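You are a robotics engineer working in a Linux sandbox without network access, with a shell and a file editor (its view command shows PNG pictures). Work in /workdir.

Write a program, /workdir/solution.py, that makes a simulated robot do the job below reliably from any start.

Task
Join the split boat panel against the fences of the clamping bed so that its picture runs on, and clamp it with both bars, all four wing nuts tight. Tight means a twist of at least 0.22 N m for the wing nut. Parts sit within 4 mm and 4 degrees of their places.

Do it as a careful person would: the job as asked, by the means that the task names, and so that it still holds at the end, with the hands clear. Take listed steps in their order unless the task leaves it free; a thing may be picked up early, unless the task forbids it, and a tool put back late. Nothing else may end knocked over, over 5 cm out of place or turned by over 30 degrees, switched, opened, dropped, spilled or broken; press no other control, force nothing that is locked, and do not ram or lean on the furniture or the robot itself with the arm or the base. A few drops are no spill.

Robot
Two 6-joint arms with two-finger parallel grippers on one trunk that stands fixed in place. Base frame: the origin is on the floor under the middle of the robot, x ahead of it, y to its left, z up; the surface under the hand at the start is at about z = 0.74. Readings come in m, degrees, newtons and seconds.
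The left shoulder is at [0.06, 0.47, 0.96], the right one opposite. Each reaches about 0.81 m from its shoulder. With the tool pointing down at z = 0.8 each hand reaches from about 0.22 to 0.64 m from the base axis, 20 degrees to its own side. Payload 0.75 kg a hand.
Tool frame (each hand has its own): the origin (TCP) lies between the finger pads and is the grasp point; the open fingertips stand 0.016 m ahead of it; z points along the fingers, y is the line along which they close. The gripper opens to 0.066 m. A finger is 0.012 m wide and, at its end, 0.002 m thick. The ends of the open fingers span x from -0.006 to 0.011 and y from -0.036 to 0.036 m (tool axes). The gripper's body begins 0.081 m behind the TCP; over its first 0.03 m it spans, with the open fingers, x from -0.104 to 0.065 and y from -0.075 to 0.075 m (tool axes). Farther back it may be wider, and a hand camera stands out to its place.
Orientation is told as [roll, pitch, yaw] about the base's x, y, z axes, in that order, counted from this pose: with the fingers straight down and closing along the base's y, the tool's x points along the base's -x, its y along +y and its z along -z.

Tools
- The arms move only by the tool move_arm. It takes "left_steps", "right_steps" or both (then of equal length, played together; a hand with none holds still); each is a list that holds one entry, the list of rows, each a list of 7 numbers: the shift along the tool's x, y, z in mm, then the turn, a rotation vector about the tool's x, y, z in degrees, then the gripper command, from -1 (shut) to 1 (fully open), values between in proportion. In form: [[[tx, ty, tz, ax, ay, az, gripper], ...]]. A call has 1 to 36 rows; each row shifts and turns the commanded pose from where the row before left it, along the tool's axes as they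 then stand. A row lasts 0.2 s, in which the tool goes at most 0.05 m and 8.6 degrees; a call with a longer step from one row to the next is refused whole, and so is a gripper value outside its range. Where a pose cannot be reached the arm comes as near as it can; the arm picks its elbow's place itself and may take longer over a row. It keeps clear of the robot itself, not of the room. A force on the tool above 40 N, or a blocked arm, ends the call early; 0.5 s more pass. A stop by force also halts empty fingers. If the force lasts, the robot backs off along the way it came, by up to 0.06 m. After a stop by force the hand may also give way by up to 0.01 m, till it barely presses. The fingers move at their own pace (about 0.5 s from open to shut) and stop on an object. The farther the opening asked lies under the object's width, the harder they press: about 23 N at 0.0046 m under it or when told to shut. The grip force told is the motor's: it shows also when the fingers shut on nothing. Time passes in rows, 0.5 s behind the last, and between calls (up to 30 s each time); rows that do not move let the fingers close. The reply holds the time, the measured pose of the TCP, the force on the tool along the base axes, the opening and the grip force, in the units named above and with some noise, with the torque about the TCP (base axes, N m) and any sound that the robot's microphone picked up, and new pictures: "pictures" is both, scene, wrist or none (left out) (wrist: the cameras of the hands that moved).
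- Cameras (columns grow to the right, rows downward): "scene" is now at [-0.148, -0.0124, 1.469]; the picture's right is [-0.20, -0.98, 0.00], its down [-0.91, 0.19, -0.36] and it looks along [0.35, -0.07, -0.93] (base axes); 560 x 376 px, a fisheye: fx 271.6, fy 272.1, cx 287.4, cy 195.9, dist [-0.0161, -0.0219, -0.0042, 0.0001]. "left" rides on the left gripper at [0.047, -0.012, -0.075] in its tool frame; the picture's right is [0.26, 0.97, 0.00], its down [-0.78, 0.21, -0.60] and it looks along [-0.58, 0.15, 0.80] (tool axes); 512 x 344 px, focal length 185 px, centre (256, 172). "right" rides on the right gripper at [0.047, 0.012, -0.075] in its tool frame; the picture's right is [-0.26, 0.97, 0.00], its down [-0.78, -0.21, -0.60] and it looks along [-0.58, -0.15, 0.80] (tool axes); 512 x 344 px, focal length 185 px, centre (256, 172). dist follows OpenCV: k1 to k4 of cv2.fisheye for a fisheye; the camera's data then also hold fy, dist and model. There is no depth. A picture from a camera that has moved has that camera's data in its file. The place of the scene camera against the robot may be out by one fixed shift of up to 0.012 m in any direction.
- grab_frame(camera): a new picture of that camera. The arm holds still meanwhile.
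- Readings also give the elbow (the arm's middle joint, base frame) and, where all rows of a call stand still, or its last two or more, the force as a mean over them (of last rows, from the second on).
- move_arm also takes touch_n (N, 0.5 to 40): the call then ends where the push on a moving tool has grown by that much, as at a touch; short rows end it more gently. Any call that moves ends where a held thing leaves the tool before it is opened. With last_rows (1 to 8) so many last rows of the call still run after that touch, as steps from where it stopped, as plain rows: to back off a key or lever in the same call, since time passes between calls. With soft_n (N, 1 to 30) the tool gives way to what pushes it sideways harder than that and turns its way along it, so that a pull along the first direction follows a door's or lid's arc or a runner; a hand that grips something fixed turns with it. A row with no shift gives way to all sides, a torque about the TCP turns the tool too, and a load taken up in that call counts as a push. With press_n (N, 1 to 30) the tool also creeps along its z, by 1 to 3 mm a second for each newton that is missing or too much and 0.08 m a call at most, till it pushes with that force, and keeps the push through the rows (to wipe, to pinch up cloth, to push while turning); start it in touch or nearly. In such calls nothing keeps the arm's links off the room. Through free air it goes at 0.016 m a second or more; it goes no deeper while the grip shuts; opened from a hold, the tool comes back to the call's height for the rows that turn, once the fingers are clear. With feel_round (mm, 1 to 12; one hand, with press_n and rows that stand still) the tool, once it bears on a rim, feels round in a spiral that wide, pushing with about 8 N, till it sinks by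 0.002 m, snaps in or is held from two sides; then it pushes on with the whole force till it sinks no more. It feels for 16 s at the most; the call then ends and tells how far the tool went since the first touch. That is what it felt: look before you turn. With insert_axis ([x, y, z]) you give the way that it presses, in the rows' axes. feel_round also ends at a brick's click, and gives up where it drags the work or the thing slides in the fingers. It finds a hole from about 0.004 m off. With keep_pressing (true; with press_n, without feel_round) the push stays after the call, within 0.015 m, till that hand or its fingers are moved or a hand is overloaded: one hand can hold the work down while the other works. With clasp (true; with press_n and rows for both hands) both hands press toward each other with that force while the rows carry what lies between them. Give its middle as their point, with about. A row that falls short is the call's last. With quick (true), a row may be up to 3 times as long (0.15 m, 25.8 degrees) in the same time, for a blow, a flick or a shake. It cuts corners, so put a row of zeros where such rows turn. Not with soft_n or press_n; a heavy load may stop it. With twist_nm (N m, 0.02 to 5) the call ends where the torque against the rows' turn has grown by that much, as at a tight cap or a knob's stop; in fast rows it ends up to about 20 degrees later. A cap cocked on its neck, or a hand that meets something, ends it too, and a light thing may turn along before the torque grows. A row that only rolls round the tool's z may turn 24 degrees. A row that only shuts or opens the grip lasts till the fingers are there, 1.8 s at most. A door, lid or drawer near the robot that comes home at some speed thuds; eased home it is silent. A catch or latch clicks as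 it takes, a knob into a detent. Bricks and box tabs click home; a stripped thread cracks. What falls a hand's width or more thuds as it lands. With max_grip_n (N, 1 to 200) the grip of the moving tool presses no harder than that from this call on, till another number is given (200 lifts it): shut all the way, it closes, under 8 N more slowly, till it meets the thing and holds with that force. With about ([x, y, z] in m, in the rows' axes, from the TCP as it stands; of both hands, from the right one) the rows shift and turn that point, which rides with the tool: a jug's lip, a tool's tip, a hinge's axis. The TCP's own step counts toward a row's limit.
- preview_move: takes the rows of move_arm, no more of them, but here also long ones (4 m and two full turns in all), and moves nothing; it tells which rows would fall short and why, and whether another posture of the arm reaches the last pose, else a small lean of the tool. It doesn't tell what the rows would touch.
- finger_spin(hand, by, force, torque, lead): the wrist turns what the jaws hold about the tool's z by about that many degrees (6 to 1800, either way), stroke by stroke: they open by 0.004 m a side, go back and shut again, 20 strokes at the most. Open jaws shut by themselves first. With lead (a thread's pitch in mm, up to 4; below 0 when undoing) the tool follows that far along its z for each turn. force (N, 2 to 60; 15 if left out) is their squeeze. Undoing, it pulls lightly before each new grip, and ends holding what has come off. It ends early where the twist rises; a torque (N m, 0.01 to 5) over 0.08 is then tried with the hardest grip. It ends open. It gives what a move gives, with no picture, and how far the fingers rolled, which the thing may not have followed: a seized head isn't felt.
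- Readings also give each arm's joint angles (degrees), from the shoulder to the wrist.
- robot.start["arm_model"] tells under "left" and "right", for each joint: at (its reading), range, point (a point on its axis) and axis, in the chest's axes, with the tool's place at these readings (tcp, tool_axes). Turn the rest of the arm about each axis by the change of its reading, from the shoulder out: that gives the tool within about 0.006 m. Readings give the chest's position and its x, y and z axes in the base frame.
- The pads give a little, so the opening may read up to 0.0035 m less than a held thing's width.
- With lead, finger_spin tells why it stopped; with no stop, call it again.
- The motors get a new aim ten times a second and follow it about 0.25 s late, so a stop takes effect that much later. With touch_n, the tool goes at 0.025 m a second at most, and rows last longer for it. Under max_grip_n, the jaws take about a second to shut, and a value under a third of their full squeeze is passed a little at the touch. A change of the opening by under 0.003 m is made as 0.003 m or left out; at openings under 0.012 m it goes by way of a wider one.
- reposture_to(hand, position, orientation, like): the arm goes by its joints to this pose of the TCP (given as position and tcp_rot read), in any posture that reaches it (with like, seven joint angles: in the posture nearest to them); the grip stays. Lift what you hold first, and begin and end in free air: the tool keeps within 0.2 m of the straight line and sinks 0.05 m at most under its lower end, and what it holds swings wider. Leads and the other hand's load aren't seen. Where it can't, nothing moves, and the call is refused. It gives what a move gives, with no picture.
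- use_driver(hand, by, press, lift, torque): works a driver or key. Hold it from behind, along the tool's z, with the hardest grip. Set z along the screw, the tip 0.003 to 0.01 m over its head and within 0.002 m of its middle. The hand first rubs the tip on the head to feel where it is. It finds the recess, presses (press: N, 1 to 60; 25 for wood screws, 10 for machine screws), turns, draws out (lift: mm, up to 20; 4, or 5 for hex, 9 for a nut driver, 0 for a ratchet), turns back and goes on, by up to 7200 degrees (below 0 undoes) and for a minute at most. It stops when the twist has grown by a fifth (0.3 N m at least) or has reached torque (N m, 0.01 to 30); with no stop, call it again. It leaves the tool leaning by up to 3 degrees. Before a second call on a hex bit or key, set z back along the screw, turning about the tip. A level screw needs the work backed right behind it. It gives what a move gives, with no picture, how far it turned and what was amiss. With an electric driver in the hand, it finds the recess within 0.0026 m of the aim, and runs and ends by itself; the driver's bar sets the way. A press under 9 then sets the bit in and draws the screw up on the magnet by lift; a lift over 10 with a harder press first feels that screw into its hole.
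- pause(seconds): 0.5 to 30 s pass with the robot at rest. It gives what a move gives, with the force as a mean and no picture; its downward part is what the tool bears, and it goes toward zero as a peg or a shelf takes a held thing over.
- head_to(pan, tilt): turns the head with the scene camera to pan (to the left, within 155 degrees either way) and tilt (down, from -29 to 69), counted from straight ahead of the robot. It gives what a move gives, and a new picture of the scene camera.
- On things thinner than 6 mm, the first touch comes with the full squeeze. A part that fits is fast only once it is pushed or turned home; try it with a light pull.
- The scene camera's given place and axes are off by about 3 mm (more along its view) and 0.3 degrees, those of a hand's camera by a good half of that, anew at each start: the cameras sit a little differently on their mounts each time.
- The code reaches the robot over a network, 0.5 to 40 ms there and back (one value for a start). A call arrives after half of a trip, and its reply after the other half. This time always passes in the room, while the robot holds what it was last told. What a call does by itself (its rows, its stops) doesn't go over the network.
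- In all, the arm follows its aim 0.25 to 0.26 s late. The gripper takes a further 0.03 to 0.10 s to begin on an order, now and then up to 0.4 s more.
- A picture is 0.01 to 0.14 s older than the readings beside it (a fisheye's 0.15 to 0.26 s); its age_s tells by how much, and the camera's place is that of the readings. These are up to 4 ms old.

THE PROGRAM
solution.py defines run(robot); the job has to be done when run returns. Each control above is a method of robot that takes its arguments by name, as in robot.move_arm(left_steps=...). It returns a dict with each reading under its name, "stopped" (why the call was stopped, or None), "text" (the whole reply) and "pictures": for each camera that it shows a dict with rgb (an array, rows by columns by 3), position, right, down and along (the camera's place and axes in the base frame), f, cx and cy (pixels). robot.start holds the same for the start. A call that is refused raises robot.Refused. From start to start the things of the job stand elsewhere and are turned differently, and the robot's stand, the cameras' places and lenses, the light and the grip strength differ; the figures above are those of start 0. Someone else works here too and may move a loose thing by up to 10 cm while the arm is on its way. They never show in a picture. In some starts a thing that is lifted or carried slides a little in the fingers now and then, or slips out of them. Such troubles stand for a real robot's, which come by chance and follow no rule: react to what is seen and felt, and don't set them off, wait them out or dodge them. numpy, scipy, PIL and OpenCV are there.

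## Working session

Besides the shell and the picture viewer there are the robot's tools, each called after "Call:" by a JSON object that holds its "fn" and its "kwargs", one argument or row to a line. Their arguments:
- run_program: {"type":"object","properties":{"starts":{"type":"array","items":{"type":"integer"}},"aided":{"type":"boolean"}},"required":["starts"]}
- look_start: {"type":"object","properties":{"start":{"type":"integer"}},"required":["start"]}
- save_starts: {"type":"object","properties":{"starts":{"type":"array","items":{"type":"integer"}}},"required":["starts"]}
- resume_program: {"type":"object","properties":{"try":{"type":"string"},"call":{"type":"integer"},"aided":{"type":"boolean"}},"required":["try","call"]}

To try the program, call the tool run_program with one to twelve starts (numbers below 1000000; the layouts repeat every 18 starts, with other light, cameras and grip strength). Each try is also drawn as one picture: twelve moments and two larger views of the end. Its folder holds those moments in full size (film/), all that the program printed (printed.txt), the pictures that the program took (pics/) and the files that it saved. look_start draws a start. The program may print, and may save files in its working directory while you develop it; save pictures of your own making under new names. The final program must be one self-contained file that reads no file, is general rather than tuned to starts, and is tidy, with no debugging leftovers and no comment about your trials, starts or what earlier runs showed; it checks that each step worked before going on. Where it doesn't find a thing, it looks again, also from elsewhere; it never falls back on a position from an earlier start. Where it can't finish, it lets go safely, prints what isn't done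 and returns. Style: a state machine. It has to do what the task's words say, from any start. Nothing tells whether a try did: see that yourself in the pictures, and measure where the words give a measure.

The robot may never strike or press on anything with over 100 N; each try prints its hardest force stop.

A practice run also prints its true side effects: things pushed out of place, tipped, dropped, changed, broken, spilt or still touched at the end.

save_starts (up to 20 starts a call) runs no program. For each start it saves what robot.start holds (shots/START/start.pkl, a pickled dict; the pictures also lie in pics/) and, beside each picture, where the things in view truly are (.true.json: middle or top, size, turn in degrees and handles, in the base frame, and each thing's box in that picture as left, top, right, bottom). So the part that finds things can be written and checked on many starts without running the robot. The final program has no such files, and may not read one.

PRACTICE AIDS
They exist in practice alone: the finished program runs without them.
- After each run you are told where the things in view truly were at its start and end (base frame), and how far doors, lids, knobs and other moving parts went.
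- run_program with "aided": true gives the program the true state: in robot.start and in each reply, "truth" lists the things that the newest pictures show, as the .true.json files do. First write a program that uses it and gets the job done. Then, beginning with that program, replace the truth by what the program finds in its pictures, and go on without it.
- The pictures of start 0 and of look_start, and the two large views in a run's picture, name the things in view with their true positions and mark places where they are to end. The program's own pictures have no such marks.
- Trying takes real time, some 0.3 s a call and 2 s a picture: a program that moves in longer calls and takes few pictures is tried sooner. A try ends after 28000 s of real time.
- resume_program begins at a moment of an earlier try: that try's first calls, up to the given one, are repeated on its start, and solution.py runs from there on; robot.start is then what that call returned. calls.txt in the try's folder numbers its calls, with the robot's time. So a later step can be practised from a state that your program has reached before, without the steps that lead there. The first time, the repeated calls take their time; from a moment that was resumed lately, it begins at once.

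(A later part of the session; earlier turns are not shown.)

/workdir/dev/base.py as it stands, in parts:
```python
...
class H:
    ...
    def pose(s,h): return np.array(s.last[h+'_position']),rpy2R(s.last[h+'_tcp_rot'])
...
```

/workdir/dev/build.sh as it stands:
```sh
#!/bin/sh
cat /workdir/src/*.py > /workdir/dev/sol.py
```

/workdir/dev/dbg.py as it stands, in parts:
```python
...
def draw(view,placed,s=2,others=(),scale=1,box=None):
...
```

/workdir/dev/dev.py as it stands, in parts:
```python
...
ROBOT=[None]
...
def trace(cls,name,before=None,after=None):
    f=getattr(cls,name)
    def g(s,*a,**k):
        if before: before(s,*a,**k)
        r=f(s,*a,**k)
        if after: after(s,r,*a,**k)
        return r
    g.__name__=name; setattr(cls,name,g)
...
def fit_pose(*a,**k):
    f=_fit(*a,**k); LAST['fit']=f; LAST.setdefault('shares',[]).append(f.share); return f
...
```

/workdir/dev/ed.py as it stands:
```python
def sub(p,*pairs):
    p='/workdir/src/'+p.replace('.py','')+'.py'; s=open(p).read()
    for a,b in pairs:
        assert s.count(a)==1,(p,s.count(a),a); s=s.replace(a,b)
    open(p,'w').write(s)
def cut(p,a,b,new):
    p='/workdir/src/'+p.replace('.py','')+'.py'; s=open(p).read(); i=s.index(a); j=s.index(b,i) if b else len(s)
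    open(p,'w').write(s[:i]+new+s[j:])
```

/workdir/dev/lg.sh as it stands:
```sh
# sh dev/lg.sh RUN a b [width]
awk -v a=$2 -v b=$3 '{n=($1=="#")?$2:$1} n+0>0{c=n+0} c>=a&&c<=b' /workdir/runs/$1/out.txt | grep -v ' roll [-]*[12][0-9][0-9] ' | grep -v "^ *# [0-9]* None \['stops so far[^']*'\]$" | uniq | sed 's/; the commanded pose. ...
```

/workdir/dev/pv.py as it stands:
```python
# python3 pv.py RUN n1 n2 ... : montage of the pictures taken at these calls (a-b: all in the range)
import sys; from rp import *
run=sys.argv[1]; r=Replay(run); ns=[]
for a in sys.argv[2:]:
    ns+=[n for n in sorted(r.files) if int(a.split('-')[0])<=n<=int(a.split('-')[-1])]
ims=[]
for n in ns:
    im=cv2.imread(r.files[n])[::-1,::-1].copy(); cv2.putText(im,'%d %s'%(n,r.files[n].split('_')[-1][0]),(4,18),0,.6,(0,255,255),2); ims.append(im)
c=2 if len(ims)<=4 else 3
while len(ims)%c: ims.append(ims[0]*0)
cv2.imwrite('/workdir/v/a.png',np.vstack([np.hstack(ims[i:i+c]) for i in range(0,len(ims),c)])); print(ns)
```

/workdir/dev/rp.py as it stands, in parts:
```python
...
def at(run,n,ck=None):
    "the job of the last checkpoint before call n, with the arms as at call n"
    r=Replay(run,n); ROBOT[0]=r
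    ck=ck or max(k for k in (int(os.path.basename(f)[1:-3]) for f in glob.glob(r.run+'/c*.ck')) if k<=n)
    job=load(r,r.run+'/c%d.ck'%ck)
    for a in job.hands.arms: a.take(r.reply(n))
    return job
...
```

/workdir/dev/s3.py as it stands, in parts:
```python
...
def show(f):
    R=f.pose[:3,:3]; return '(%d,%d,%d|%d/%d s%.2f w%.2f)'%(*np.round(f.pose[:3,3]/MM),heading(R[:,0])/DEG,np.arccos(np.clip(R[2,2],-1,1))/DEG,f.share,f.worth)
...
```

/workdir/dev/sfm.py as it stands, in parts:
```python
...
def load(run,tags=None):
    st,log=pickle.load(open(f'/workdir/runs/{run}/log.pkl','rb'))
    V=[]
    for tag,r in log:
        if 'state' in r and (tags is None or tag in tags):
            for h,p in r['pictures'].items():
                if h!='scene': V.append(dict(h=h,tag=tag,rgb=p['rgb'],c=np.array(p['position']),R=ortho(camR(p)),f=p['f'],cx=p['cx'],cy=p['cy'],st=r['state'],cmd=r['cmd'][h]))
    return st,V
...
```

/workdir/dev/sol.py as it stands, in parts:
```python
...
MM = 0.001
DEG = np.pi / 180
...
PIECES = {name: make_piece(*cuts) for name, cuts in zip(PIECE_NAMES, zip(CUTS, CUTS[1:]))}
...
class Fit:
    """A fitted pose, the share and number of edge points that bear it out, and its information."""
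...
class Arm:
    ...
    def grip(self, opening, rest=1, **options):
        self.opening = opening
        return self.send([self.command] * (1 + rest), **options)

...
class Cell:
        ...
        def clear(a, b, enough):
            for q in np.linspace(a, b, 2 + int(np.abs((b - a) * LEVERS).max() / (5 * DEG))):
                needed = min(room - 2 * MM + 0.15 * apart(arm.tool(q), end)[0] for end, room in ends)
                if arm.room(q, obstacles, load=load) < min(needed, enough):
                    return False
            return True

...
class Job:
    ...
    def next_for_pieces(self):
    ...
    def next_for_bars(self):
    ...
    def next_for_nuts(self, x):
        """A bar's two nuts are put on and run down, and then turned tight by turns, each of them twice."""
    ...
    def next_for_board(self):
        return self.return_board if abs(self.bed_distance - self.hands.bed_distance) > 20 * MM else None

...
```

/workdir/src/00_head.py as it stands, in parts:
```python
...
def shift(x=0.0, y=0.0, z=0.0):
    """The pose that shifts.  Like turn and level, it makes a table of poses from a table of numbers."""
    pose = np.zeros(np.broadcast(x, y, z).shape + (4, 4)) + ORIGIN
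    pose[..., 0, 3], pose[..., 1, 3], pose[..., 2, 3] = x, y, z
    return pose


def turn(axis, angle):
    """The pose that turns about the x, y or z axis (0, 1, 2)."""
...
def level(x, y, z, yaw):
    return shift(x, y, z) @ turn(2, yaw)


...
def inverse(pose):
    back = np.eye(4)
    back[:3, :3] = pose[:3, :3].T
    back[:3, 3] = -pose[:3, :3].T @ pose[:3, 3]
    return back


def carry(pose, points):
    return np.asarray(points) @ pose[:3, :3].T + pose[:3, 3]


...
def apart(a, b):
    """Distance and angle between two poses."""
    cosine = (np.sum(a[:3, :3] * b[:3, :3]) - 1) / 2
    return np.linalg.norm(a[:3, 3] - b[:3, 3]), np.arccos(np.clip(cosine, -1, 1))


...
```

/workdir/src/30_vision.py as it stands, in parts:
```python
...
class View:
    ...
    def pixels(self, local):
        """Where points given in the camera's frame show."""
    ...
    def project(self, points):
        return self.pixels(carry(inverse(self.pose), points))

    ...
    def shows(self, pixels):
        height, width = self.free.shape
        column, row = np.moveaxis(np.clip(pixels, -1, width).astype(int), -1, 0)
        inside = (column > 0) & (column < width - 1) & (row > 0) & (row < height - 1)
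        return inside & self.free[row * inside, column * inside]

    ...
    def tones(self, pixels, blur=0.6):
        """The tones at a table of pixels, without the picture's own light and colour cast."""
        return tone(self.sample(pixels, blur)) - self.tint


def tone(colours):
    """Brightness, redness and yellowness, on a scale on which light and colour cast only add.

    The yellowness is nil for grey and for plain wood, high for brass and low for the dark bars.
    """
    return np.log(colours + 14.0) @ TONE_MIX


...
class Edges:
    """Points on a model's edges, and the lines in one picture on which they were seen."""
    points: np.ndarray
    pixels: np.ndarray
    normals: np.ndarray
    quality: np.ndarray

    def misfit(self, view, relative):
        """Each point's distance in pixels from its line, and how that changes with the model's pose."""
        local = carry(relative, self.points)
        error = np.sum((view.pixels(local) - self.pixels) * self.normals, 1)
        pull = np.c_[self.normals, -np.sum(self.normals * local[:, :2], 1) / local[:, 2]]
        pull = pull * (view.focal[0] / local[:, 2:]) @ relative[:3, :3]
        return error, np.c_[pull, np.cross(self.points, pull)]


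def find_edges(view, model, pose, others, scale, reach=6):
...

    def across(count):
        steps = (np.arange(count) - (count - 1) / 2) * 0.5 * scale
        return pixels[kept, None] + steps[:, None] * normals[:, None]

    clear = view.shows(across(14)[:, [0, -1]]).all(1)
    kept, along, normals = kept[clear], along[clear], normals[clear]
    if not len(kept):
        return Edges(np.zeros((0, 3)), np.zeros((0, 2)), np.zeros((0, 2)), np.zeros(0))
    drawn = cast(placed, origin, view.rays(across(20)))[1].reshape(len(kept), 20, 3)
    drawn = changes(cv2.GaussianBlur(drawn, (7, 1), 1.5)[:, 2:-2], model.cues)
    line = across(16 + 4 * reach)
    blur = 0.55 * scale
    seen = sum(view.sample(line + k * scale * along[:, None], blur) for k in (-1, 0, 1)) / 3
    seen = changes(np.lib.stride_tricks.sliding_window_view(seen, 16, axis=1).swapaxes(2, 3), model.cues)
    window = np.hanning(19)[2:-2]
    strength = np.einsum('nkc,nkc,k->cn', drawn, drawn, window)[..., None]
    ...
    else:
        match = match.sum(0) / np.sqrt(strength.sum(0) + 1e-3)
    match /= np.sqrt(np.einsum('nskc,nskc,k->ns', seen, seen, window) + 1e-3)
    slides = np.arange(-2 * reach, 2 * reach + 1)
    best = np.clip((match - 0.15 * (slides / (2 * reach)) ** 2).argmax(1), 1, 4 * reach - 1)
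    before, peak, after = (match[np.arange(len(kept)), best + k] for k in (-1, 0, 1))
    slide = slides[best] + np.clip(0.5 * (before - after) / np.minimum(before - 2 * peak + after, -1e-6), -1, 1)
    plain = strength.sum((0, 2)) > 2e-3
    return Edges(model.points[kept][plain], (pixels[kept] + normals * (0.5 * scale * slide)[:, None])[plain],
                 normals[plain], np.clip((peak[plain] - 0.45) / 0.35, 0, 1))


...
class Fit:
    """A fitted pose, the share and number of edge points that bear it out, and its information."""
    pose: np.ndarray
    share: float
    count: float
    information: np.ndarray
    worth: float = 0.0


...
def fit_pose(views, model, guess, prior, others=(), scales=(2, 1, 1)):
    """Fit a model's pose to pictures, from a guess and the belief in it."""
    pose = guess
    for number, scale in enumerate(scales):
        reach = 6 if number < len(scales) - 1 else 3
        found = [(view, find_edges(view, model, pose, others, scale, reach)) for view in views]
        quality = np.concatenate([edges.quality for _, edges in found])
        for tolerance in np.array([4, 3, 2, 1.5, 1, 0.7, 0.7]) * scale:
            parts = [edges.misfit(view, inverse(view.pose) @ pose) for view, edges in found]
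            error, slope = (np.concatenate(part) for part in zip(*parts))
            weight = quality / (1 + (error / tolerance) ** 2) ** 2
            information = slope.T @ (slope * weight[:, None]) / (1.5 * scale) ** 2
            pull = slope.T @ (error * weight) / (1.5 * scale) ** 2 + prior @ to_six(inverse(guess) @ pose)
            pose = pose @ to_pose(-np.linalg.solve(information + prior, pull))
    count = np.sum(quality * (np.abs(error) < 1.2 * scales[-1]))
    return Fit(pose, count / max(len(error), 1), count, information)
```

```bash
cd /workdir/dev; python3 pv.py 046_start96 367 373 377 378 287 288; sed -n 1,99p ../src/10_solids.py; grep -n "def draw" -A14 dbg.py
```

```text
[367, 373, 377, 378, 287, 288]
# -------------------------------------------------------------------------------------- solids

PLAIN_CUES = np.array([[1, 0, 0], [0, 1, 1.8], [0, 0, 1]], np.float32)


def slab(outline, low, high, upper=None):
    """The corners of a body between two levels, from outlines in mm."""
    return [np.c_[shape, np.full(len(shape), z)] * MM
            for shape, z in ((outline, low), (outline if upper is None else upper, high))]


class Solid:
    """A convex body between two rings of corners.  `paint` may colour its two end faces."""

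    def __init__(self, rings, top=(0, 0, 0), side=(0, 0, 0), smooth=False, paint=None):
        self.rings = lower, upper = np.array(rings)
        self.corners = np.r_[lower, upper]
        self.middle = self.corners.mean(0)
        self.radius = np.linalg.norm(self.corners - self.middle, axis=1).max()
        lower_next, upper_next = np.roll(self.rings, -1, 1)
        normals = np.r_[np.cross(upper_next - lower, upper - lower_next),
                        [np.cross(upper, upper_next).sum(0), np.cross(lower_next, lower).sum(0)]]
        self.normals = unit(normals) * np.sign(normals[-2] @ (upper[0] - self.middle))
        self.offsets = (self.corners @ self.normals.T).max(0)
        self.top, self.side, self.paint = np.array(top, float), np.array(side, float), paint
        self.edges, count = [], len(lower)
        for i in range(count):
            j = (i + 1) % count
            self.edges += [(upper[i], upper[j], self.normals[[i, count]], False),
                           (lower[i], lower[j], self.normals[[i, count + 1]], False),
                           (lower[j], upper[j], self.normals[[i, j]], smooth)]

    def hit(self, origin, rays):
        """Distance along each ray (inf where it misses) and the face that it enters by."""
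        slope = rays @ self.normals.T
        reach = (self.offsets - self.normals @ origin) / np.where(slope == 0, 1e-12, slope)
        entry = np.where(slope < 0, reach, 0)
        near = entry.max(1)
        met = (near > 0) & (near < np.where(slope < 0, np.inf, reach).min(1))
        return np.where(met, near, np.inf), entry.argmax(1)

    def gap(self, points):
        """A lower bound of each point's distance from the solid; negative inside."""
        return (points @ self.normals.T - self.offsets).max(-1)

    def skin(self, spacing):
        """Points spread over the surface."""
        def between(a, b):
            return np.linspace(a, b, 2 + int(np.linalg.norm(b - a, axis=-1).max() / spacing))

        lower, upper = self.rings
        loops = [*between(lower, upper), *between(lower, lower.mean(0))[1:], *between(upper, upper.mean(0))[1:]]
        points = np.concatenate([between(a, b) for loop in loops for a, b in zip(loop, np.roll(loop, -1, 0))])
        points = np.r_[self.corners, points]
        return points[np.unique(np.round(points / (0.7 * spacing)), axis=0, return_index=True)[1]]


class Model:
    """A rigid thing: convex solids, and points along its edges and its painted lines.

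    `cues` mixes the three tones into the channels in which the thing's edges are looked for.
    A shiny thing may show brighter or darker than what lies behind it.
    """

    def __init__(self, solids, lines=(), spacing=1.0, mesh=6.0, cues=PLAIN_CUES, shiny=False):
        self.solids, self.mesh, self.cues, self.shiny = solids, mesh, cues, shiny
        edges = [edge for solid in solids for edge in solid.edges]
        for line, z, normal in lines:
            corners = np.c_[line, np.full(len(line), z)] * MM
            edges += [(a, b, np.array([normal, normal]), False) for a, b in zip(corners, corners[1:])]
        counts = [max(1, round(np.linalg.norm(b - a) / (spacing * MM))) for a, b, _, _ in edges]
        parts = np.concatenate([(np.arange(n) + 0.5) / n for n in counts])[:, None]
        start, end, self.faces, self.smooth = (np.repeat(np.array(c), counts, 0) for c in zip(*edges))
        self.points = start + (end - start) * parts
        self.tangents = unit(end - start)
        self.steps = np.linalg.norm(end - start, axis=1) / np.repeat(counts, counts)
        self.ranks = np.arange(len(parts)) * 0.618034 % 1
        self.corners = np.concatenate([solid.corners for solid in solids])
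        self.low, self.high = self.corners.min(0), self.corners.max(0)

    def skin(self):
        return np.concatenate([solid.skin(self.mesh * MM) for solid in self.solids])

    def gap(self, points):
        return np.min([solid.gap(points) for solid in self.solids], 0)


def clearance(points, placed, enough=30 * MM):
    """How near points come to a list of (model, pose); gaps over `enough` are not told apart."""
    least = enough
    for model, pose in placed:
        local = carry(inverse(pose), points)
        local = local[((local > model.low - least) & (local < model.high + least)).all(1)]
        if len(local):
            least = min(least, model.gap(local).min())
    return least


5:def draw(view,placed,s=2,others=(),scale=1,box=None):
6-    im=cv2.resize(view.rgb[...,::-1],None,fx=s,fy=s,interpolation=cv2.INTER_CUBIC)
7-    for k,(m,p) in enumerate(placed):
8-        e=find_edges(view,m,p,[*placed[:k],*placed[k+1:],*others],scale,3); uv=view.project(carry(p,e.points))
9-        good=(e.quality>0.3)&(np.linalg.norm(uv-e.pixels,axis=1)<1.2*scale)
10-        for a,g in zip(uv,good): cv2.circle(im,tuple((a*s*8-4).astype(int)),7,(0,255,0) if g else (255,0,255),-1,cv2.LINE_AA,3)
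11-    if box is not None:
12-        c,r=box; x0=int(max(0,c[0]-r)*s); y0=int(max(0,c[1]-r)*s); im=im[y0:y0+int(2*r*s),x0:x0+int(2*r*s)]
13-    return im
14-def render(view,placed):
15-    h,w=view.free.shape; px=np.stack(np.meshgrid(np.arange(w)+.5,np.arange(h)+.5),-1)
16-    d,c,k=cast(placed,view.pose[:3,3],view.rays(px)); return d.reshape(h,w),c.reshape(h,w,3),k.reshape(h,w)
17-def sfm_views(run):
18-    import t4
19-    V,_=t4.views(run); out=[]
```

View /workdir/v/a.png

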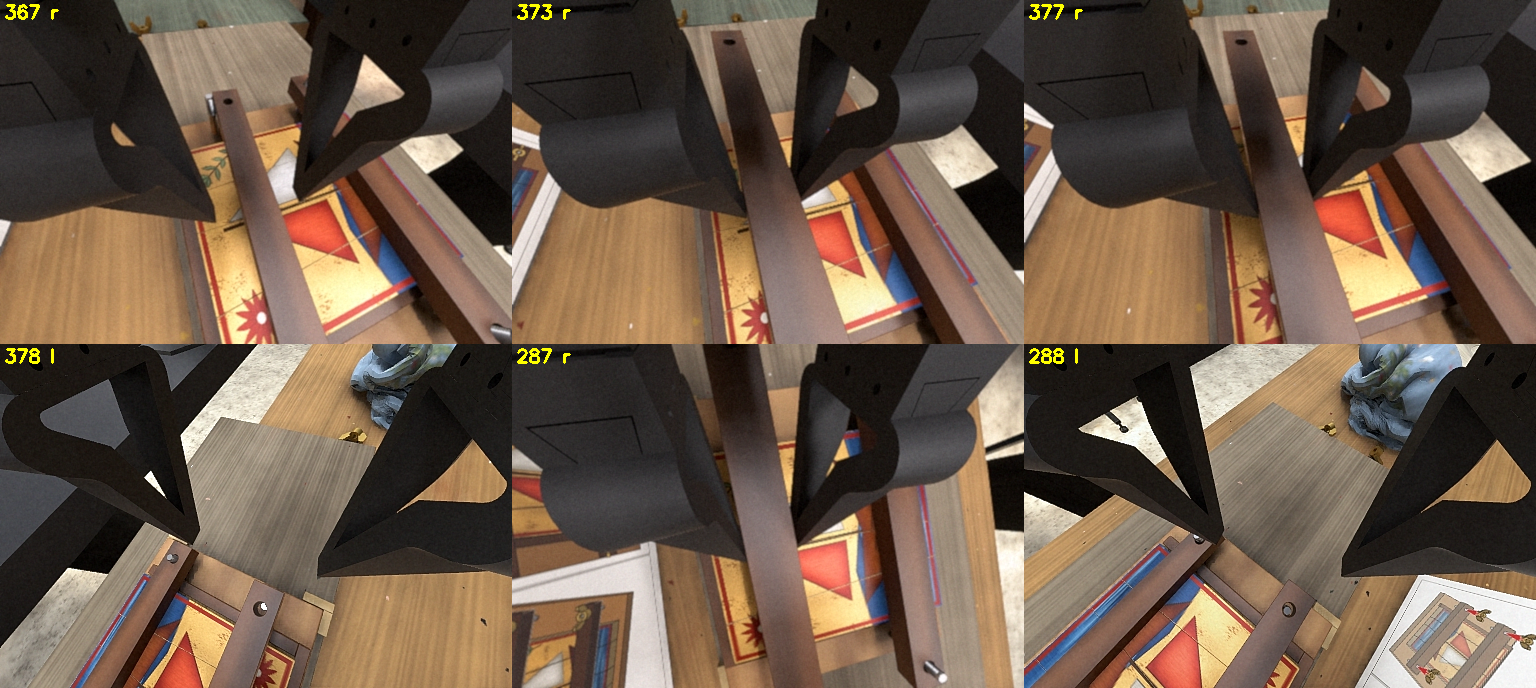

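```bash
cd /workdir/dev; cat rec.py | head -60; cat > dump.py <<'E'
"replays the recorded runs from each checkpoint and keeps the inputs of track and measure_grip"
from rp import *
import io,contextlib,sys
dev.VERBOSE=False
OUT=[]; CUR={}
MODELS={k:v for k,v in vars(sol).items() if isinstance(v,Model)}; MODELS.update({k:m for k,(m,_) in PIECES.items()})
NAME={id(v):k for k,v in MODELS.items()}
def true_poses(kind):
    T=ROBOT[0].truth; return [(x['centre'],x['yaw'],x.get('tilt',0)) for x in T.get(kind,[])],[(x['centre'],x['yaw']) for x in T.get('clamping bed',[])]
f0=sol.fit_pose
def fp(views,model,guess,prior,others=(),scales=(2,1,1)):
    if CUR.get('on') and model is CUR['thing'].model:
        CUR['on']=False
        OUT.append(dict(kind=CUR['kind'],run=os.path.basename(ROBOT[0].run),n=ROBOT[0].n,views=list(views),model=NAME[id(model)],guess=guess,prior=prior,scales=scales,others=[(NAME[id(m)],p) for m,p in others],tool=CUR['arm'] and CUR['arm'].pose,true=true_poses(CUR['thing'].name)))
    return f0(views,model,guess,prior,others,scales)
sol.fit_pose=fp
trace(Lookout,'measure_grip',lambda s,arm,*a:CUR.update(on=True,kind='grip',thing=arm.load,arm=arm))
trace(Lookout,'track',lambda s,t,v,*a:CUR.update(on=True,kind='check' if a else 'track',thing=t,arm=None))
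for run in sorted(glob.glob('/workdir/runs/%s_*'%os.environ['R'])):
    run=os.path.basename(run); OUT.clear(); bad=0
    for ck in sorted(int(os.path.basename(f)[1:-3]) for f in glob.glob('/workdir/runs/%s/c*.ck'%run)):
        job=at(run,ck)
        with contextlib.redirect_stdout(io.StringIO()):
            try:
                st=job.next_for_pieces() or job.next_for_bars() or job.next_for_nuts(NEAR) or job.next_for_nuts(FAR) or job.next_for_board()
                if st and st.__name__ not in('search','inspect','spin_nut','run_nut_down','tighten_nut'): st()
            except Trouble: pass
            except (AssertionError,KeyError): bad+=1
    pickle.dump(OUT,open('/tmp/dump_%s.pkl'%run,'wb')); print(run,len(OUT),'out of step',bad,flush=True)
E
R=046 python3 - < dump.py
```

```text
"dev-only: records everything that passes between the program and the robot"
import pickle, cv2, numpy as np, sys, contextlib, traceback, time
class Rec:
    def __init__(s,robot):
        s._r=robot; s.start=robot.start; s.Refused=robot.Refused; s.log=[]; s.tag=''; s.n=0; s.t=0; s.truth={}
    def __getattr__(s,name):
        f=getattr(s._r,name)
        def g(**kw):
            r=f(**kw); s.n+=1; s.log.append((s.n,name,kw,{k:v for k,v in r.items() if k not in('pictures','text')}))
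            if r.get('truth') and r.get('pictures'):
                t=r['truth']; t=t['things'] if isinstance(t,dict) else t
                for n in {x['name'] for x in t}: s.truth[n]=[x for x in t if x['name']==n]
            odd=[l for l in r.get('text','').split('\n') if l and not l.startswith(('left','right','chest','head p','time_s','pictures','taken'))]
            if odd or r.get('stopped'): print('   #',s.n,r.get('stopped'),odd)
            if 'time_s' in r: s.t=r['time_s']
            return r
        return g
@contextlib.contextmanager
def recorded(robot):
    r=Rec(robot); r.extra={}; old=sys.stdout; sys.stdout=open('out.txt','w',buffering=1); t=time.time()
    try: yield r
    except Exception: traceback.print_exc(file=sys.stdout)
    finally:
        print('real',round(time.time()-t),'cpu',round(time.process_time()))
        sys.stdout=old; pickle.dump((None,r.log,r.extra),open('log.pkl','wb'))
def things(rep,name):
    t=rep['truth']; t=t['things'] if isinstance(t,dict) else t
    return [x for x in t if x['name']==name]
def precal(c,run):
    "dev shortcut: reuse the calibration of an earlier run of the same start"
    k=pickle.load(open('/workdir/runs/%s/log.pkl'%run,'rb'))[2]; c.set_base(k['base'])
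    for a,(o,m) in zip(c.arms,k['arms']): a.offsets,a.mount=o,m
import copyreg, io
class _P(pickle.Pickler):
    def persistent_id(s,o):
        import sol
        if isinstance(o,Rec): return 'robot'
        for k,m in models().items():
            if o is m: return k
def models():
    import sol
    return dict(NUT=sol.NUT,BAR=sol.BAR,BENCH=sol.BENCH,SURROUNDS=sol.SURROUNDS,**{n:m for n,(m,_) in sol.PIECES.items()})
class _U(pickle.Unpickler):
    def persistent_load(s,k): return s.robot if k=='robot' else models()[k]
def save(o,robot,name):
    with open(name+'.ck','wb') as f: _P(f).dump(o)
def load(robot,path):
    with open(path,'rb') as f: u=_U(f); u.robot=robot; o=u.load()
    if hasattr(o,'hands') and not hasattr(o.hands,'table'): o.hands.table=np.eye(4)
    return o
046_start102 86 out of step 0
046_start105 65 out of step 0
046_start93 84 out of step 0
046_start94 63 out of step 0
046_start95 67 out of step 0
Still running in the background as job /tmp/bash_jobs.1000/ba6838b2060c (pid 2635).
```

```bash
cd /workdir/dev; sleep 60; cat /tmp/bash_jobs.1000/ba6838b2060c/stdout | tail -1; cat /tmp/bash_jobs.1000/ba6838b2060c/rc; python3 - <<'E'
from ed import *
sub('30_vision',
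('''    points: np.ndarray
    pixels: np.ndarray
    normals''','''    points: np.ndarray
    crosswise: np.ndarray
    pixels: np.ndarray
    normals'''),
('''Edges(np.zeros((0, 3)), np.zeros((0, 2))''','''Edges(np.zeros((0, 3)), np.zeros(0, bool), np.zeros((0, 2))'''),
('''    return Edges(model.points[kept][plain], (pixels[kept] + normals * (0.5 * scale * slide)[:, None])[plain],
                 normals[plain], np.clip((peak[plain] - 0.45) / 0.35, 0, 1))
''','''    columns = (model.points[kept], np.abs(model.tangents[kept, 0]) < 0.9,
               pixels[kept] + normals * (0.5 * scale * slide)[:, None], normals, np.clip((peak - 0.45) / 0.35, 0, 1))
    return Edges(*(column[plain] for column in columns))
'''),
('''    """A fitted pose, the share and number of edge points that bear it out, and its information."""
    pose: np.ndarray
    share: float
    count: float
''','''    """A fitted pose, the share and number of edge points that bear it out, and its information."""
    pose: np.ndarray
    share: float
    count: float
    ends: float     # the share of those edges alone that run across the thing's length
'''),
('''    count = np.sum(quality * (np.abs(error) < 1.2 * scales[-1]))
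    return Fit(pose, count / max(len(error), 1), count, information)
''','''    good = quality * (np.abs(error) < 1.2 * scales[-1])
    across = good[np.concatenate([edges.crosswise for _, edges in found])]
    return Fit(pose, good.sum() / max(len(good), 1), good.sum(), (across.sum() + 1) / (len(across) + 2), information)
'''))
E
sh build.sh; cat > ld.py <<'E'
from rp import *
MODELS={k:v for k,v in vars(sol).items() if isinstance(v,Model)}; MODELS.update({k:m for k,(m,_) in PIECES.items()})
def cases(kind=None,model=None):
    for f in sorted(glob.glob('/tmp/dump_*.pkl')):
        for c in pickle.load(open(f,'rb')):
            if (kind is None or c['kind']==kind) and (model is None or model(c['model'])):
                c['M']=MODELS[c['model']]; c['others']=[(MODELS[m],p) for m,p in c['others']]; yield c
def true_near(c,pose):
    T,B=c['true']
    if not T or not B: return np.full(3,np.nan),np.nan
    b=level(*B[0][0][:2],.752,(B[0][1]+90)*DEG)
    return min([(carry(inverse(b),x),t) for x,y,t in T],key=lambda p:np.linalg.norm(p[0]-pose[:3,3]))
E
cat > q17.py <<'E'
from ld import *
for c in cases('track',lambda m:m!='NUT'):
    r=[]
    for d in (0,-80,-40,-20,20,40,80):
        f=fit_pose(c['views'],c['M'],c['guess']@shift(d*MM),c['prior'],c['others'],c['scales'])
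        if not d: f0=f
        r.append('%.2f/%.2f'%(f.share,f.ends) if not d or apart(f.pose,f0.pose)[0]>8*MM else '   --    ')
    print(c['run'][9:],c['n'],c['model'][:3],'err %3.0f'%(np.linalg.norm((true_near(c,f0.pose)[0]-f0.pose[:3,3])[:2])/MM),*r)
E
python3 - < q17.py
```

```text
046_start96 86 out of step 0
0
102 67 sun err   3 0.72/0.80 0.13/0.05 0.29/0.04    --     0.38/0.01 0.30/0.02 0.20/0.04
102 93 red err   2 0.75/0.82 0.09/0.10 0.14/0.08 0.30/0.01 0.25/0.01 0.12/0.06 0.05/0.02
102 111 red err   1 0.60/0.75 0.07/0.03 0.24/0.23 0.12/0.01 0.11/0.02 0.12/0.10 0.04/0.02
102 136 whi err   1 0.80/0.87 0.11/0.04 0.12/0.01 0.31/0.04    --     0.11/0.03 0.10/0.05
102 163 spr err   3 0.80/0.74 0.28/0.02 0.34/0.03 0.44/0.01 0.47/0.02 0.37/0.01 0.15/0.05
102 177 spr err   3 0.79/0.67 0.29/0.02 0.36/0.02 0.45/0.03 0.50/0.02 0.40/0.02 0.14/0.03
102 206 BAR err   0 0.08/0.26 0.01/0.04 0.06/0.24 0.08/0.25 0.07/0.10 0.07/0.05 0.06/0.03
102 223 BAR err   0 0.07/0.11 0.01/0.08 0.05/0.09 0.07/0.09 0.07/0.10 0.07/0.11 0.06/0.04
102 240 BAR err   0 0.38/0.14 0.32/0.08 0.37/0.06 0.38/0.10 0.39/0.18 0.39/0.25 0.41/0.33
102 261 BAR err   1 0.55/0.75 0.36/0.02 0.44/0.05 0.46/0.07 0.46/0.05 0.45/0.05 0.44/0.08
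102 296 BAR err   0 0.83/0.40 0.58/0.04 0.76/0.06 0.81/0.19 0.82/0.08 0.80/0.09 0.77/0.06
102 318 BAR err   2 0.71/0.77 0.52/0.07 0.59/0.09 0.61/0.05 0.60/0.08 0.56/0.05 0.49/0.03
102 656 BAR err   1 0.86/0.50 0.59/0.03 0.74/0.06 0.81/0.26 0.81/0.08 0.82/0.09 0.82/0.06
102 1019 BAR err   1 0.86/0.44 0.59/0.03 0.76/0.07 0.83/0.12 0.82/0.08 0.83/0.07 0.84/0.05
105 65 sun err   5 0.75/0.66 0.20/0.03 0.30/0.11 0.32/0.07 0.46/0.02 0.36/0.02 0.14/0.04
105 91 red err   1 0.77/0.85 0.07/0.12 0.18/0.14 0.21/0.01 0.20/0.05 0.15/0.12 0.06/0.07
105 116 whi err   0 0.79/0.89 0.07/0.04 0.12/0.01 0.27/0.05 0.33/0.03 0.08/0.04 0.12/0.05
105 143 spr err   4 0.68/0.48 0.10/0.04 0.30/0.02 0.45/0.01 0.43/0.02 0.31/0.01 0.18/0.03
105 161 spr err   2 0.79/0.68 0.24/0.03 0.34/0.01 0.41/0.02 0.49/0.02 0.36/0.02 0.16/0.05
105 193 BAR err  79 0.63/0.05 0.89/0.83 0.69/0.05 0.65/0.04 0.61/0.04 0.59/0.04 0.48/0.05
105 263 BAR err   1 0.76/0.74 0.60/0.04 0.64/0.04 0.67/0.05 0.70/0.22 0.69/0.22 0.69/0.12
93 65 sun err   4 0.68/0.70 0.12/0.06 0.28/0.03 0.38/0.02 0.37/0.01 0.32/0.01 0.18/0.03
93 102 red err   1 0.75/0.89 0.06/0.06 0.16/0.14 0.15/0.01 0.21/0.05 0.15/0.12 0.06/0.06
93 130 whi err   1 0.72/0.86 0.07/0.05 0.08/0.09    --        --     0.12/0.07 0.12/0.07
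93 159 spr err   2 0.67/0.58 0.13/0.09 0.22/0.01 0.40/0.04 0.42/0.02 0.36/0.01 0.23/0.04
93 173 spr err   2 0.80/0.64 0.13/0.05 0.33/0.02 0.53/0.01 0.54/0.03 0.37/0.02 0.18/0.04
93 205 BAR err   1 0.10/0.05 0.08/0.02 0.07/0.05 0.11/0.05 0.03/0.05 0.07/0.05 0.05/0.04
93 224 BAR err   1 0.33/0.09 0.29/0.05 0.32/0.05 0.33/0.07 0.31/0.13 0.30/0.11 0.29/0.24
93 247 BAR err   2 0.63/0.47 0.63/0.43 0.63/0.47 0.62/0.43 0.61/0.35 0.57/0.07 0.53/0.20
93 265 BAR err   1 0.66/0.70 0.49/0.04 0.55/0.04 0.58/0.05 0.60/0.33 0.59/0.50 0.49/0.02
93 328 BAR err   4 0.91/0.59 0.60/0.04 0.82/0.05 0.87/0.22 0.85/0.25 0.86/0.24 0.87/0.24
93 354 BAR err   2 0.55/0.77 0.48/0.07 0.49/0.05 0.48/0.06 0.48/0.11 0.47/0.07 0.35/0.02
93 944 BAR err   4 0.83/0.17 0.54/0.03 0.78/0.07 0.80/0.08 0.82/0.24 0.82/0.19 0.85/0.26
94 65 sun err   5 0.61/0.73 0.11/0.04 0.23/0.06 0.32/0.03 0.32/0.03 0.29/0.02 0.23/0.05
94 90 red err   2 0.75/0.85 0.06/0.09 0.16/0.11 0.26/0.01 0.24/0.01 0.13/0.07 0.04/0.02
94 110 red err   2 0.73/0.85 0.07/0.07 0.17/0.10 0.25/0.01 0.25/0.01 0.13/0.07 0.04/0.02
94 137 whi err   2 0.66/0.80 0.06/0.03 0.09/0.01 0.23/0.05 0.29/0.01 0.08/0.03 0.05/0.05
94 163 spr err   1 0.77/0.70 0.15/0.02 0.23/0.02 0.43/0.01 0.45/0.01 0.26/0.01 0.13/0.05
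94 178 spr err   3 0.74/0.57 0.28/0.02 0.34/0.01 0.44/0.01 0.49/0.02 0.36/0.02 0.14/0.03
94 209 BAR err   1 0.43/0.77 0.33/0.03 0.35/0.11 0.37/0.09 0.35/0.15 0.32/0.10 0.27/0.08
94 240 BAR err   0 0.87/0.72 0.76/0.18 0.80/0.21 0.83/0.27 0.82/0.32 0.78/0.04 0.45/0.05
94 282 BAR err   0 0.46/0.77 0.28/0.03 0.32/0.04 0.34/0.05 0.36/0.08 0.35/0.08 0.28/0.05
95 66 sun err  27 0.33/0.03 0.34/0.03 0.68/0.70 0.70/0.69 0.24/0.01 0.16/0.05 0.13/0.07
95 68 sun err  26 0.33/0.02 0.31/0.03 0.38/0.04 0.70/0.68 0.26/0.02 0.18/0.06 0.14/0.07
95 95 sun err   3 0.67/0.72 0.09/0.06 0.25/0.05 0.35/0.03 0.33/0.02 0.28/0.02 0.19/0.03
95 121 red err   0 0.69/0.89 0.07/0.09 0.14/0.12 0.18/0.01 0.21/0.02 0.11/0.05 0.05/0.05
95 136 red err   2 0.63/0.86 0.06/0.10 0.24/0.19 0.19/0.01 0.16/0.05 0.18/0.11 0.07/0.08
95 162 whi err   2 0.80/0.81 0.13/0.03 0.11/0.04 0.32/0.04 0.40/0.01 0.11/0.03 0.08/0.07
95 190 spr err   1 0.68/0.59 0.11/0.02 0.21/0.04 0.44/0.01 0.43/0.02 0.36/0.01 0.22/0.04
95 208 spr err   3 0.75/0.61 0.24/0.03 0.30/0.01 0.40/0.02 0.50/0.02 0.34/0.02 0.14/0.05
95 236 BAR err   2 0.93/0.80 0.84/0.23 0.86/0.23 0.87/0.26 0.86/0.34 0.81/0.13 0.75/0.26
95 279 BAR err   1 0.75/0.68 0.51/0.09 0.62/0.03 0.65/0.04 0.68/0.17 0.68/0.19 0.66/0.14
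95 340 BAR err   2 0.88/0.45 0.87/0.29 0.86/0.20 0.87/0.26 0.86/0.30 0.81/0.05 0.65/0.05
95 607 BAR err   1 0.87/0.21 0.87/0.25 0.84/0.15 0.83/0.14 0.84/0.10 0.77/0.05 0.63/0.04
95 847 BAR err   2 0.84/0.17 0.85/0.25 0.84/0.21 0.84/0.16 0.82/0.22 0.77/0.05 0.61/0.04
96 65 sun err   4 0.73/0.74 0.12/0.06 0.29/0.07 0.38/0.03 0.42/0.01 0.34/0.01 0.20/0.02
96 101 red err   3 0.64/0.88 0.06/0.05 0.11/0.09 0.18/0.02 0.16/0.02 0.08/0.04 0.03/0.03
96 117 red err   1 0.67/0.93 0.05/0.09 0.14/0.10 0.17/0.02 0.18/0.02 0.16/0.08 0.15/0.02
96 142 whi err   1 0.78/0.91 0.08/0.05 0.08/0.08    --     0.35/0.01 0.15/0.08 0.14/0.09
96 162 whi err   2 0.78/0.93 0.09/0.05 0.08/0.08    --     0.34/0.02 0.15/0.08 0.13/0.07
96 189 spr err   3 0.66/0.55 0.11/0.02 0.24/0.03 0.43/0.04 0.40/0.03 0.34/0.02 0.21/0.04
96 203 spr err   1 0.77/0.64 0.14/0.03 0.32/0.01 0.48/0.03 0.48/0.04 0.35/0.03 0.21/0.03
96 234 BAR err   2 0.22/0.73 0.14/0.03 0.14/0.04 0.15/0.03 0.14/0.11 0.19/0.06 0.19/0.08
96 274 BAR err   2 0.87/0.88 0.72/0.03 0.78/0.11 0.79/0.17 0.71/0.05 0.69/0.05 0.67/0.29
96 340 BAR err   4 0.74/0.36 0.50/0.05 0.69/0.06 0.70/0.07 0.70/0.07 0.68/0.10 0.67/0.06
96 367 BAR err  17 0.62/0.11 0.47/0.06 0.58/0.08 0.69/0.69 0.61/0.05 0.63/0.07 0.66/0.12
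96 477 BAR err   1 0.54/0.78 0.26/0.11 0.35/0.06 0.40/0.07 0.44/0.22 0.39/0.05 0.34/0.04
```

```bash
cd /workdir/dev; cat > q18.py <<'E'
from ld import *
ims=[]
for c in cases('track',lambda m:m=='BAR'):
    if (c['run'][9:],c['n']) in [('102',206),('102',240),('93',205),('93',224),('96',234),('93',247)]:
        f=fit_pose(c['views'],c['M'],c['guess'],c['prior'],c['others'],c['scales'])
        print(c['run'],c['n'],P(c['guess']),P(f.pose),true_near(c,f.pose),c['true'][0])
        ims.append(draw(c['views'][0],[(BAR,f.pose)],1,c['others']))
show(ims,3,1)
E
python3 - < q18.py; sh lg.sh 046_start93 196 232 150 | grep -v 'aimed\| roll \|register\|piece'
```

```text
046_start102 206 (-206.9,-220.1,1.3|89.9/90.7) (-207.2,-220.1,1.3|89.8/90.8) (array([-0.21, -0.22,  0.  ]), 90) [([0.318, 0.065, 0.762], -90.0, 0), ([0.267, -0.314, 0.753], -90.0, 90)]
046_start102 240 (-206.9,-220.2,1.4|89.9/90.0) (-206.9,-220.2,1.1|89.8/90.2) (array([-0.21, -0.22,  0.  ]), 90) [([0.318, 0.065, 0.762], -90.0, 0), ([0.267, -0.314, 0.753], -90.0, 90)]
046_start93 205 (-210.1,207.7,3.1|91.4/90.2) (-209.9,208.1,3.0|91.4/90.4) (array([-0.21,  0.21,  0.  ]), 90) [([0.314, 0.164, 0.753], -89.0, 90), ([0.368, -0.205, 0.762], -90.0, 0)]
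046_start93 224 (-210.5,207.9,3.0|91.4/90.1) (-210.4,208.5,2.8|91.4/90.3) (array([-0.21,  0.21,  0.  ]), 90) [([0.314, 0.164, 0.753], -89.0, 90), ([0.368, -0.205, 0.762], -90.0, 0)]
046_start93 247 (-206.7,209.0,2.7|94.7/90.1) (-207.0,208.7,2.1|94.6/90.3) (array([-0.21,  0.21,  0.  ]), 90) [([0.318, 0.165, 0.753], -85.0, 90), ([0.368, -0.205, 0.762], -90.0, 0)]
046_start96 234 (-192.3,201.9,8.9|103.5/12.5) (-191.8,200.7,8.9|103.6/12.8) (array([-0.19,  0.2 ,  0.01]), 13) [([0.333, 0.159, 0.76], 104.0, 13), ([0.368, -0.205, 0.762], -90.0, 0)]
 197 349 plan clamping bar (-154.9,-159.5,12.0|90.0/0.9) 4.3 r w26 9>9 (-55.0,0.0,79.0|-90.0/0.0)
 197 349 plan clamping bar (-209.8,208.9,1.9|91.3/92.9) 12.6 l w20 10>54 (-150.0,125.0,15.7|90.0/36.0) ; r w26 20>20 (-55.0,0.0,79.0|90.0/0.0)
 203 369 fits (-210.1,207.7,3.1|91.4/90.2) s0.71 w1.01 (-211.6,268.2,3.4|91.4/90.1) s0.52 w0.66
 203 369 identify cla(-210.1,207.7,3.1|91.4/90.2)
 203 369 plan clamping bar (-154.9,-159.5,12.0|90.0/0.9) 4.3 r w26 9>9 (-55.0,0.0,79.0|-90.0/0.0)
 203 369 plan clamping bar (-210.1,207.7,3.1|91.4/90.2) 12.6 l w20 10>54 (-150.0,125.0,15.7|90.0/36.0) ; r w26 20>20 (-55.0,0.0,79.0|90.0/0.0)
 205 387 TRACK FAILED clamping bar (-210.1,207.7,3.1|91.4/90.2) s0.10 n32 TRUE (-210,209,1|-89/90) (-156,-160,10|-90/0)
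Trouble: the clamping bar is not where it was.
 205 387 recover s0.10 n32
 208 393 bench moved (0.5,-0.1,-0.2|0.0/0.0) s0.77 n267 now [522.09 -44.2 ] [0.524, -0.045, 0.786]
 216 413 fits (-210.7,208.0,2.0|91.4/89.7) s0.71 w1.06 (-209.3,148.8,1.6|91.4/89.6) s0.53 w0.73
 216 413 identify cla(-210.7,208.0,2.0|91.4/89.7)
 218 419 plan clamping bar (-154.9,-159.5,12.0|90.0/0.9) 4.3 r w26 9>9 (-55.0,0.0,79.0|-90.0/0.0)
 218 419 plan clamping bar (-210.7,208.0,2.0|91.4/89.7) 12.6 l w20 10>54 (-150.0,125.0,15.7|90.0/36.0) ; r w26 20>20 (-55.0,0.0,79.0|90.0/0.0)
 222 436 fits (-210.5,207.9,3.0|91.4/90.1) s0.71 w1.02 (-209.1,149.4,3.2|91.4/90.2) s0.52 w0.66
 222 436 identify cla(-210.5,207.9,3.0|91.4/90.1)
 222 436 plan clamping bar (-154.9,-159.5,12.0|90.0/0.9) 4.3 r w26 9>9 (-55.0,0.0,79.0|-90.0/0.0)
 222 436 plan clamping bar (-210.5,207.9,3.0|91.4/90.1) 12.6 l w20 10>54 (-150.0,125.0,15.7|90.0/36.0) ; r w26 20>20 (-55.0,0.0,79.0|90.0/0.0)
 224 453 track clamping bar (-210.4,208.5,2.8|91.4/90.3) s0.33 n106 TRUE (-210,209,1|-89/90) (-156,-160,10|-90/0)
 225 455 settle [-0.02 -0.66 1.23] 0.3
 226 456 settle [ 0.68 -0.22 -0.12] 0.1
 # 228 stopped in row 3 (left hand): the held thing left the tool
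Trouble: the left arm was stopped: stopped in row 3 (left hand): the held thing left the tool
 228 459 recover s0.33 n106
 231 465 bench moved (0.0,-0.1,-0.2|0.0/0.0) s0.76 n265 now [522.1 -44.3] [0.524, -0.045, 0.786]
```

View /workdir/v/a.png

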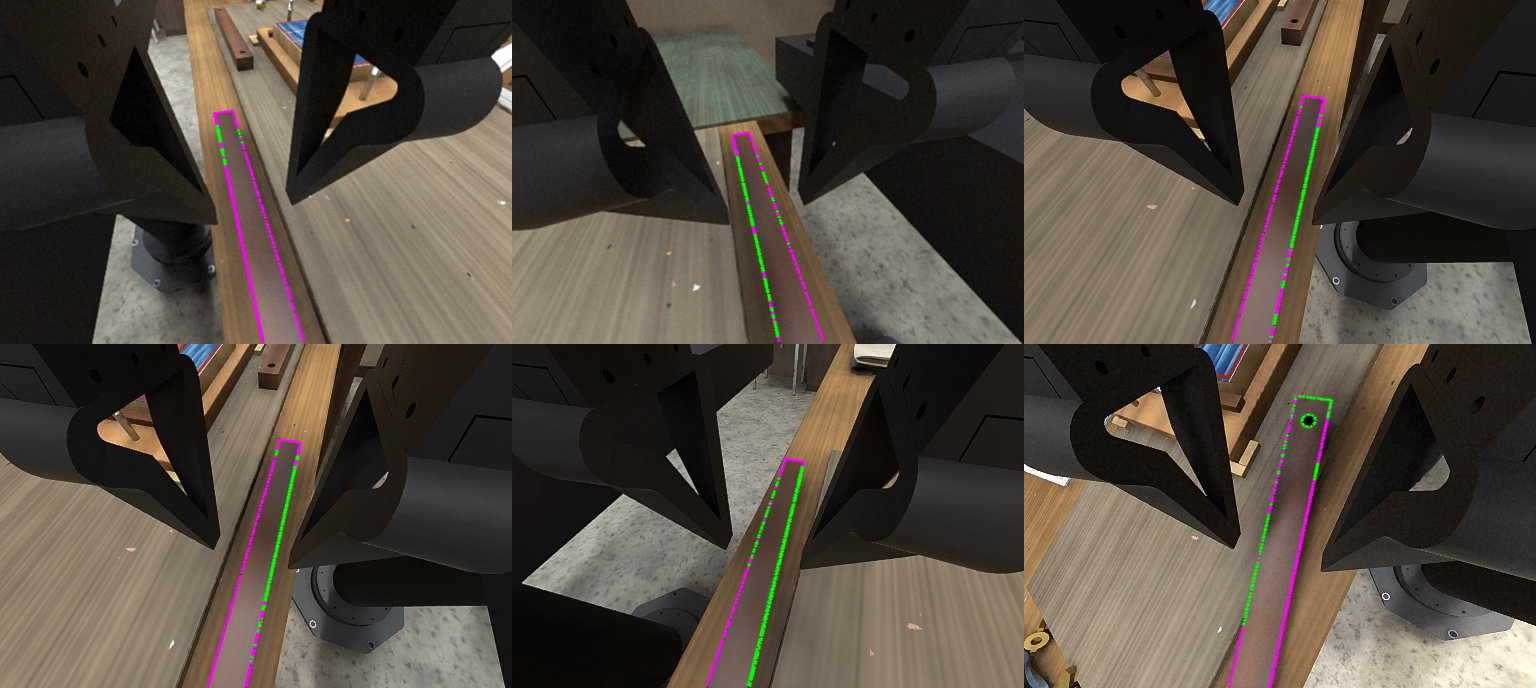

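```bash
cd /workdir/dev; cat > q19.py <<'E'
from ld import *
C=[c for c in cases(None,lambda m:m=='BAR') if not (c['run'].endswith('105') and c['n']>190) and not(c['run'].endswith('96') and 360<c['n']<455)]
# reference poses
for c in C: c['ref']=fit_pose(c['views'],BAR,c['guess'],c['prior'],c['others'],c['scales']).pose
free=[c for c in C if c['kind']=='track' and abs(c['ref'][2,3]-.05)>.008]; grip=[c for c in C if c['kind']=='grip']; chk=[c for c in C if c['kind']=='check']
print(len(free),len(grip),len(chk))
# tones of the top face
T=[]
for c in C:
    for v in c['views']:
        up=2 if abs(c['ref'][2,2])>.7 else 1
        p=np.zeros((40,3)); p[:,0]=np.linspace(-.1,.1,40); p[:,up]=BAR.high[up]*np.sign(c['ref'][2,up])
        w=carry(c['ref'],p); px=v.project(w); ok=v.shows(px)&((w-v.pose[:3,3])@v.pose[:3,2]>.02); T.append(v.tones(px[None],1.5)[0][ok])
T=np.concatenate(T); print(np.percentile(T,(5,25,50,75,95),axis=0).T.round(2),np.corrcoef(T.T).round(2),tone(np.array(BAR_WOOD,float)))
def ev(name):
    out=[]
    for S in (free,grip[::2],chk):
        R=[]
        for c in S:
            f=fit_pose(c['views'],BAR,c['guess'],c['prior'],c['others'],c['scales'])
            g=[fit_pose(c['views'],BAR,c['ref']@shift(*d),c['prior'],c['others'],c['scales']) for d in ((.025,0),(-.025,0))]
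            h=fit_pose(c['views'],BAR,shift(.045,.0)@c['ref']@turn(2,.1),c['prior'],c['others'],c['scales'])
            R.append((f.share,f.ends,max([x.ends for x in g if apart(x.pose,f.pose)[0]>.008],default=0),h.share))
        R=np.array(R); out.append('s %.2f/%.2f e %.2f/%.2f we %.2f/%.2f ws %.2f'%(R[:,0].min(),np.median(R[:,0]),R[:,1].min(),np.median(R[:,1]),np.median(R[:,2]),R[:,2].max(),R[:,3].max()))
    print(name,' | '.join(out),flush=True)
ev('now   ')
for name,cues,shiny in (('shiny ',(0.5,0,1.3),True),('shiny2',(0.3,0,1.3),True),('nored ',(0.6,0,1),False),('nored2',(0.3,0,1.3),False)):
    BAR.cues,BAR.shiny=np.diag(np.float32(cues)),shiny; ev(name)
E
python3 - < q19.py
```

```text
18 50 10
[[ 3.67  4.11  4.36  4.62  4.79]
 [ 0.14  0.19  0.24  0.3   0.36]
 [-0.28 -0.25 -0.22 -0.19 -0.14]] [[ 1.   -0.46  0.32]
 [-0.46  1.   -0.9 ]
 [ 0.32 -0.9   1.  ]] [ 4.67  0.22 -0.24]
now    s 0.07/0.54 e 0.05/0.72 we 0.15/0.43 ws 0.64 | s 0.31/0.53 e 0.07/0.49 we 0.14/0.66 ws 0.43 | s 0.55/0.80 e 0.45/0.55 we 0.07/0.50 ws 0.16
shiny  s 0.57/0.83 e 0.70/0.89 we 0.22/0.61 ws 0.68 | s 0.58/0.81 e 0.09/0.78 we 0.26/0.94 ws 0.55 | s 0.83/0.88 e 0.50/0.80 we 0.15/0.50 ws 0.39
shiny2 s 0.63/0.88 e 0.64/0.90 we 0.23/0.61 ws 0.67 | s 0.57/0.77 e 0.13/0.74 we 0.26/0.85 ws 0.41 | s 0.77/0.86 e 0.50/0.81 we 0.16/0.50 ws 0.33
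nored  s 0.21/0.47 e 0.13/0.68 we 0.15/0.55 ws 0.65 | s 0.35/0.52 e 0.09/0.45 we 0.15/0.82 ws 0.37 | s 0.57/0.74 e 0.39/0.49 we 0.08/0.50 ws 0.18
nored2 s 0.62/0.85 e 0.54/0.88 we 0.22/0.61 ws 0.64 | s 0.47/0.62 e 0.07/0.66 we 0.19/0.78 ws 0.31 | s 0.72/0.83 e 0.50/0.77 we 0.12/0.50 ws 0.30
```

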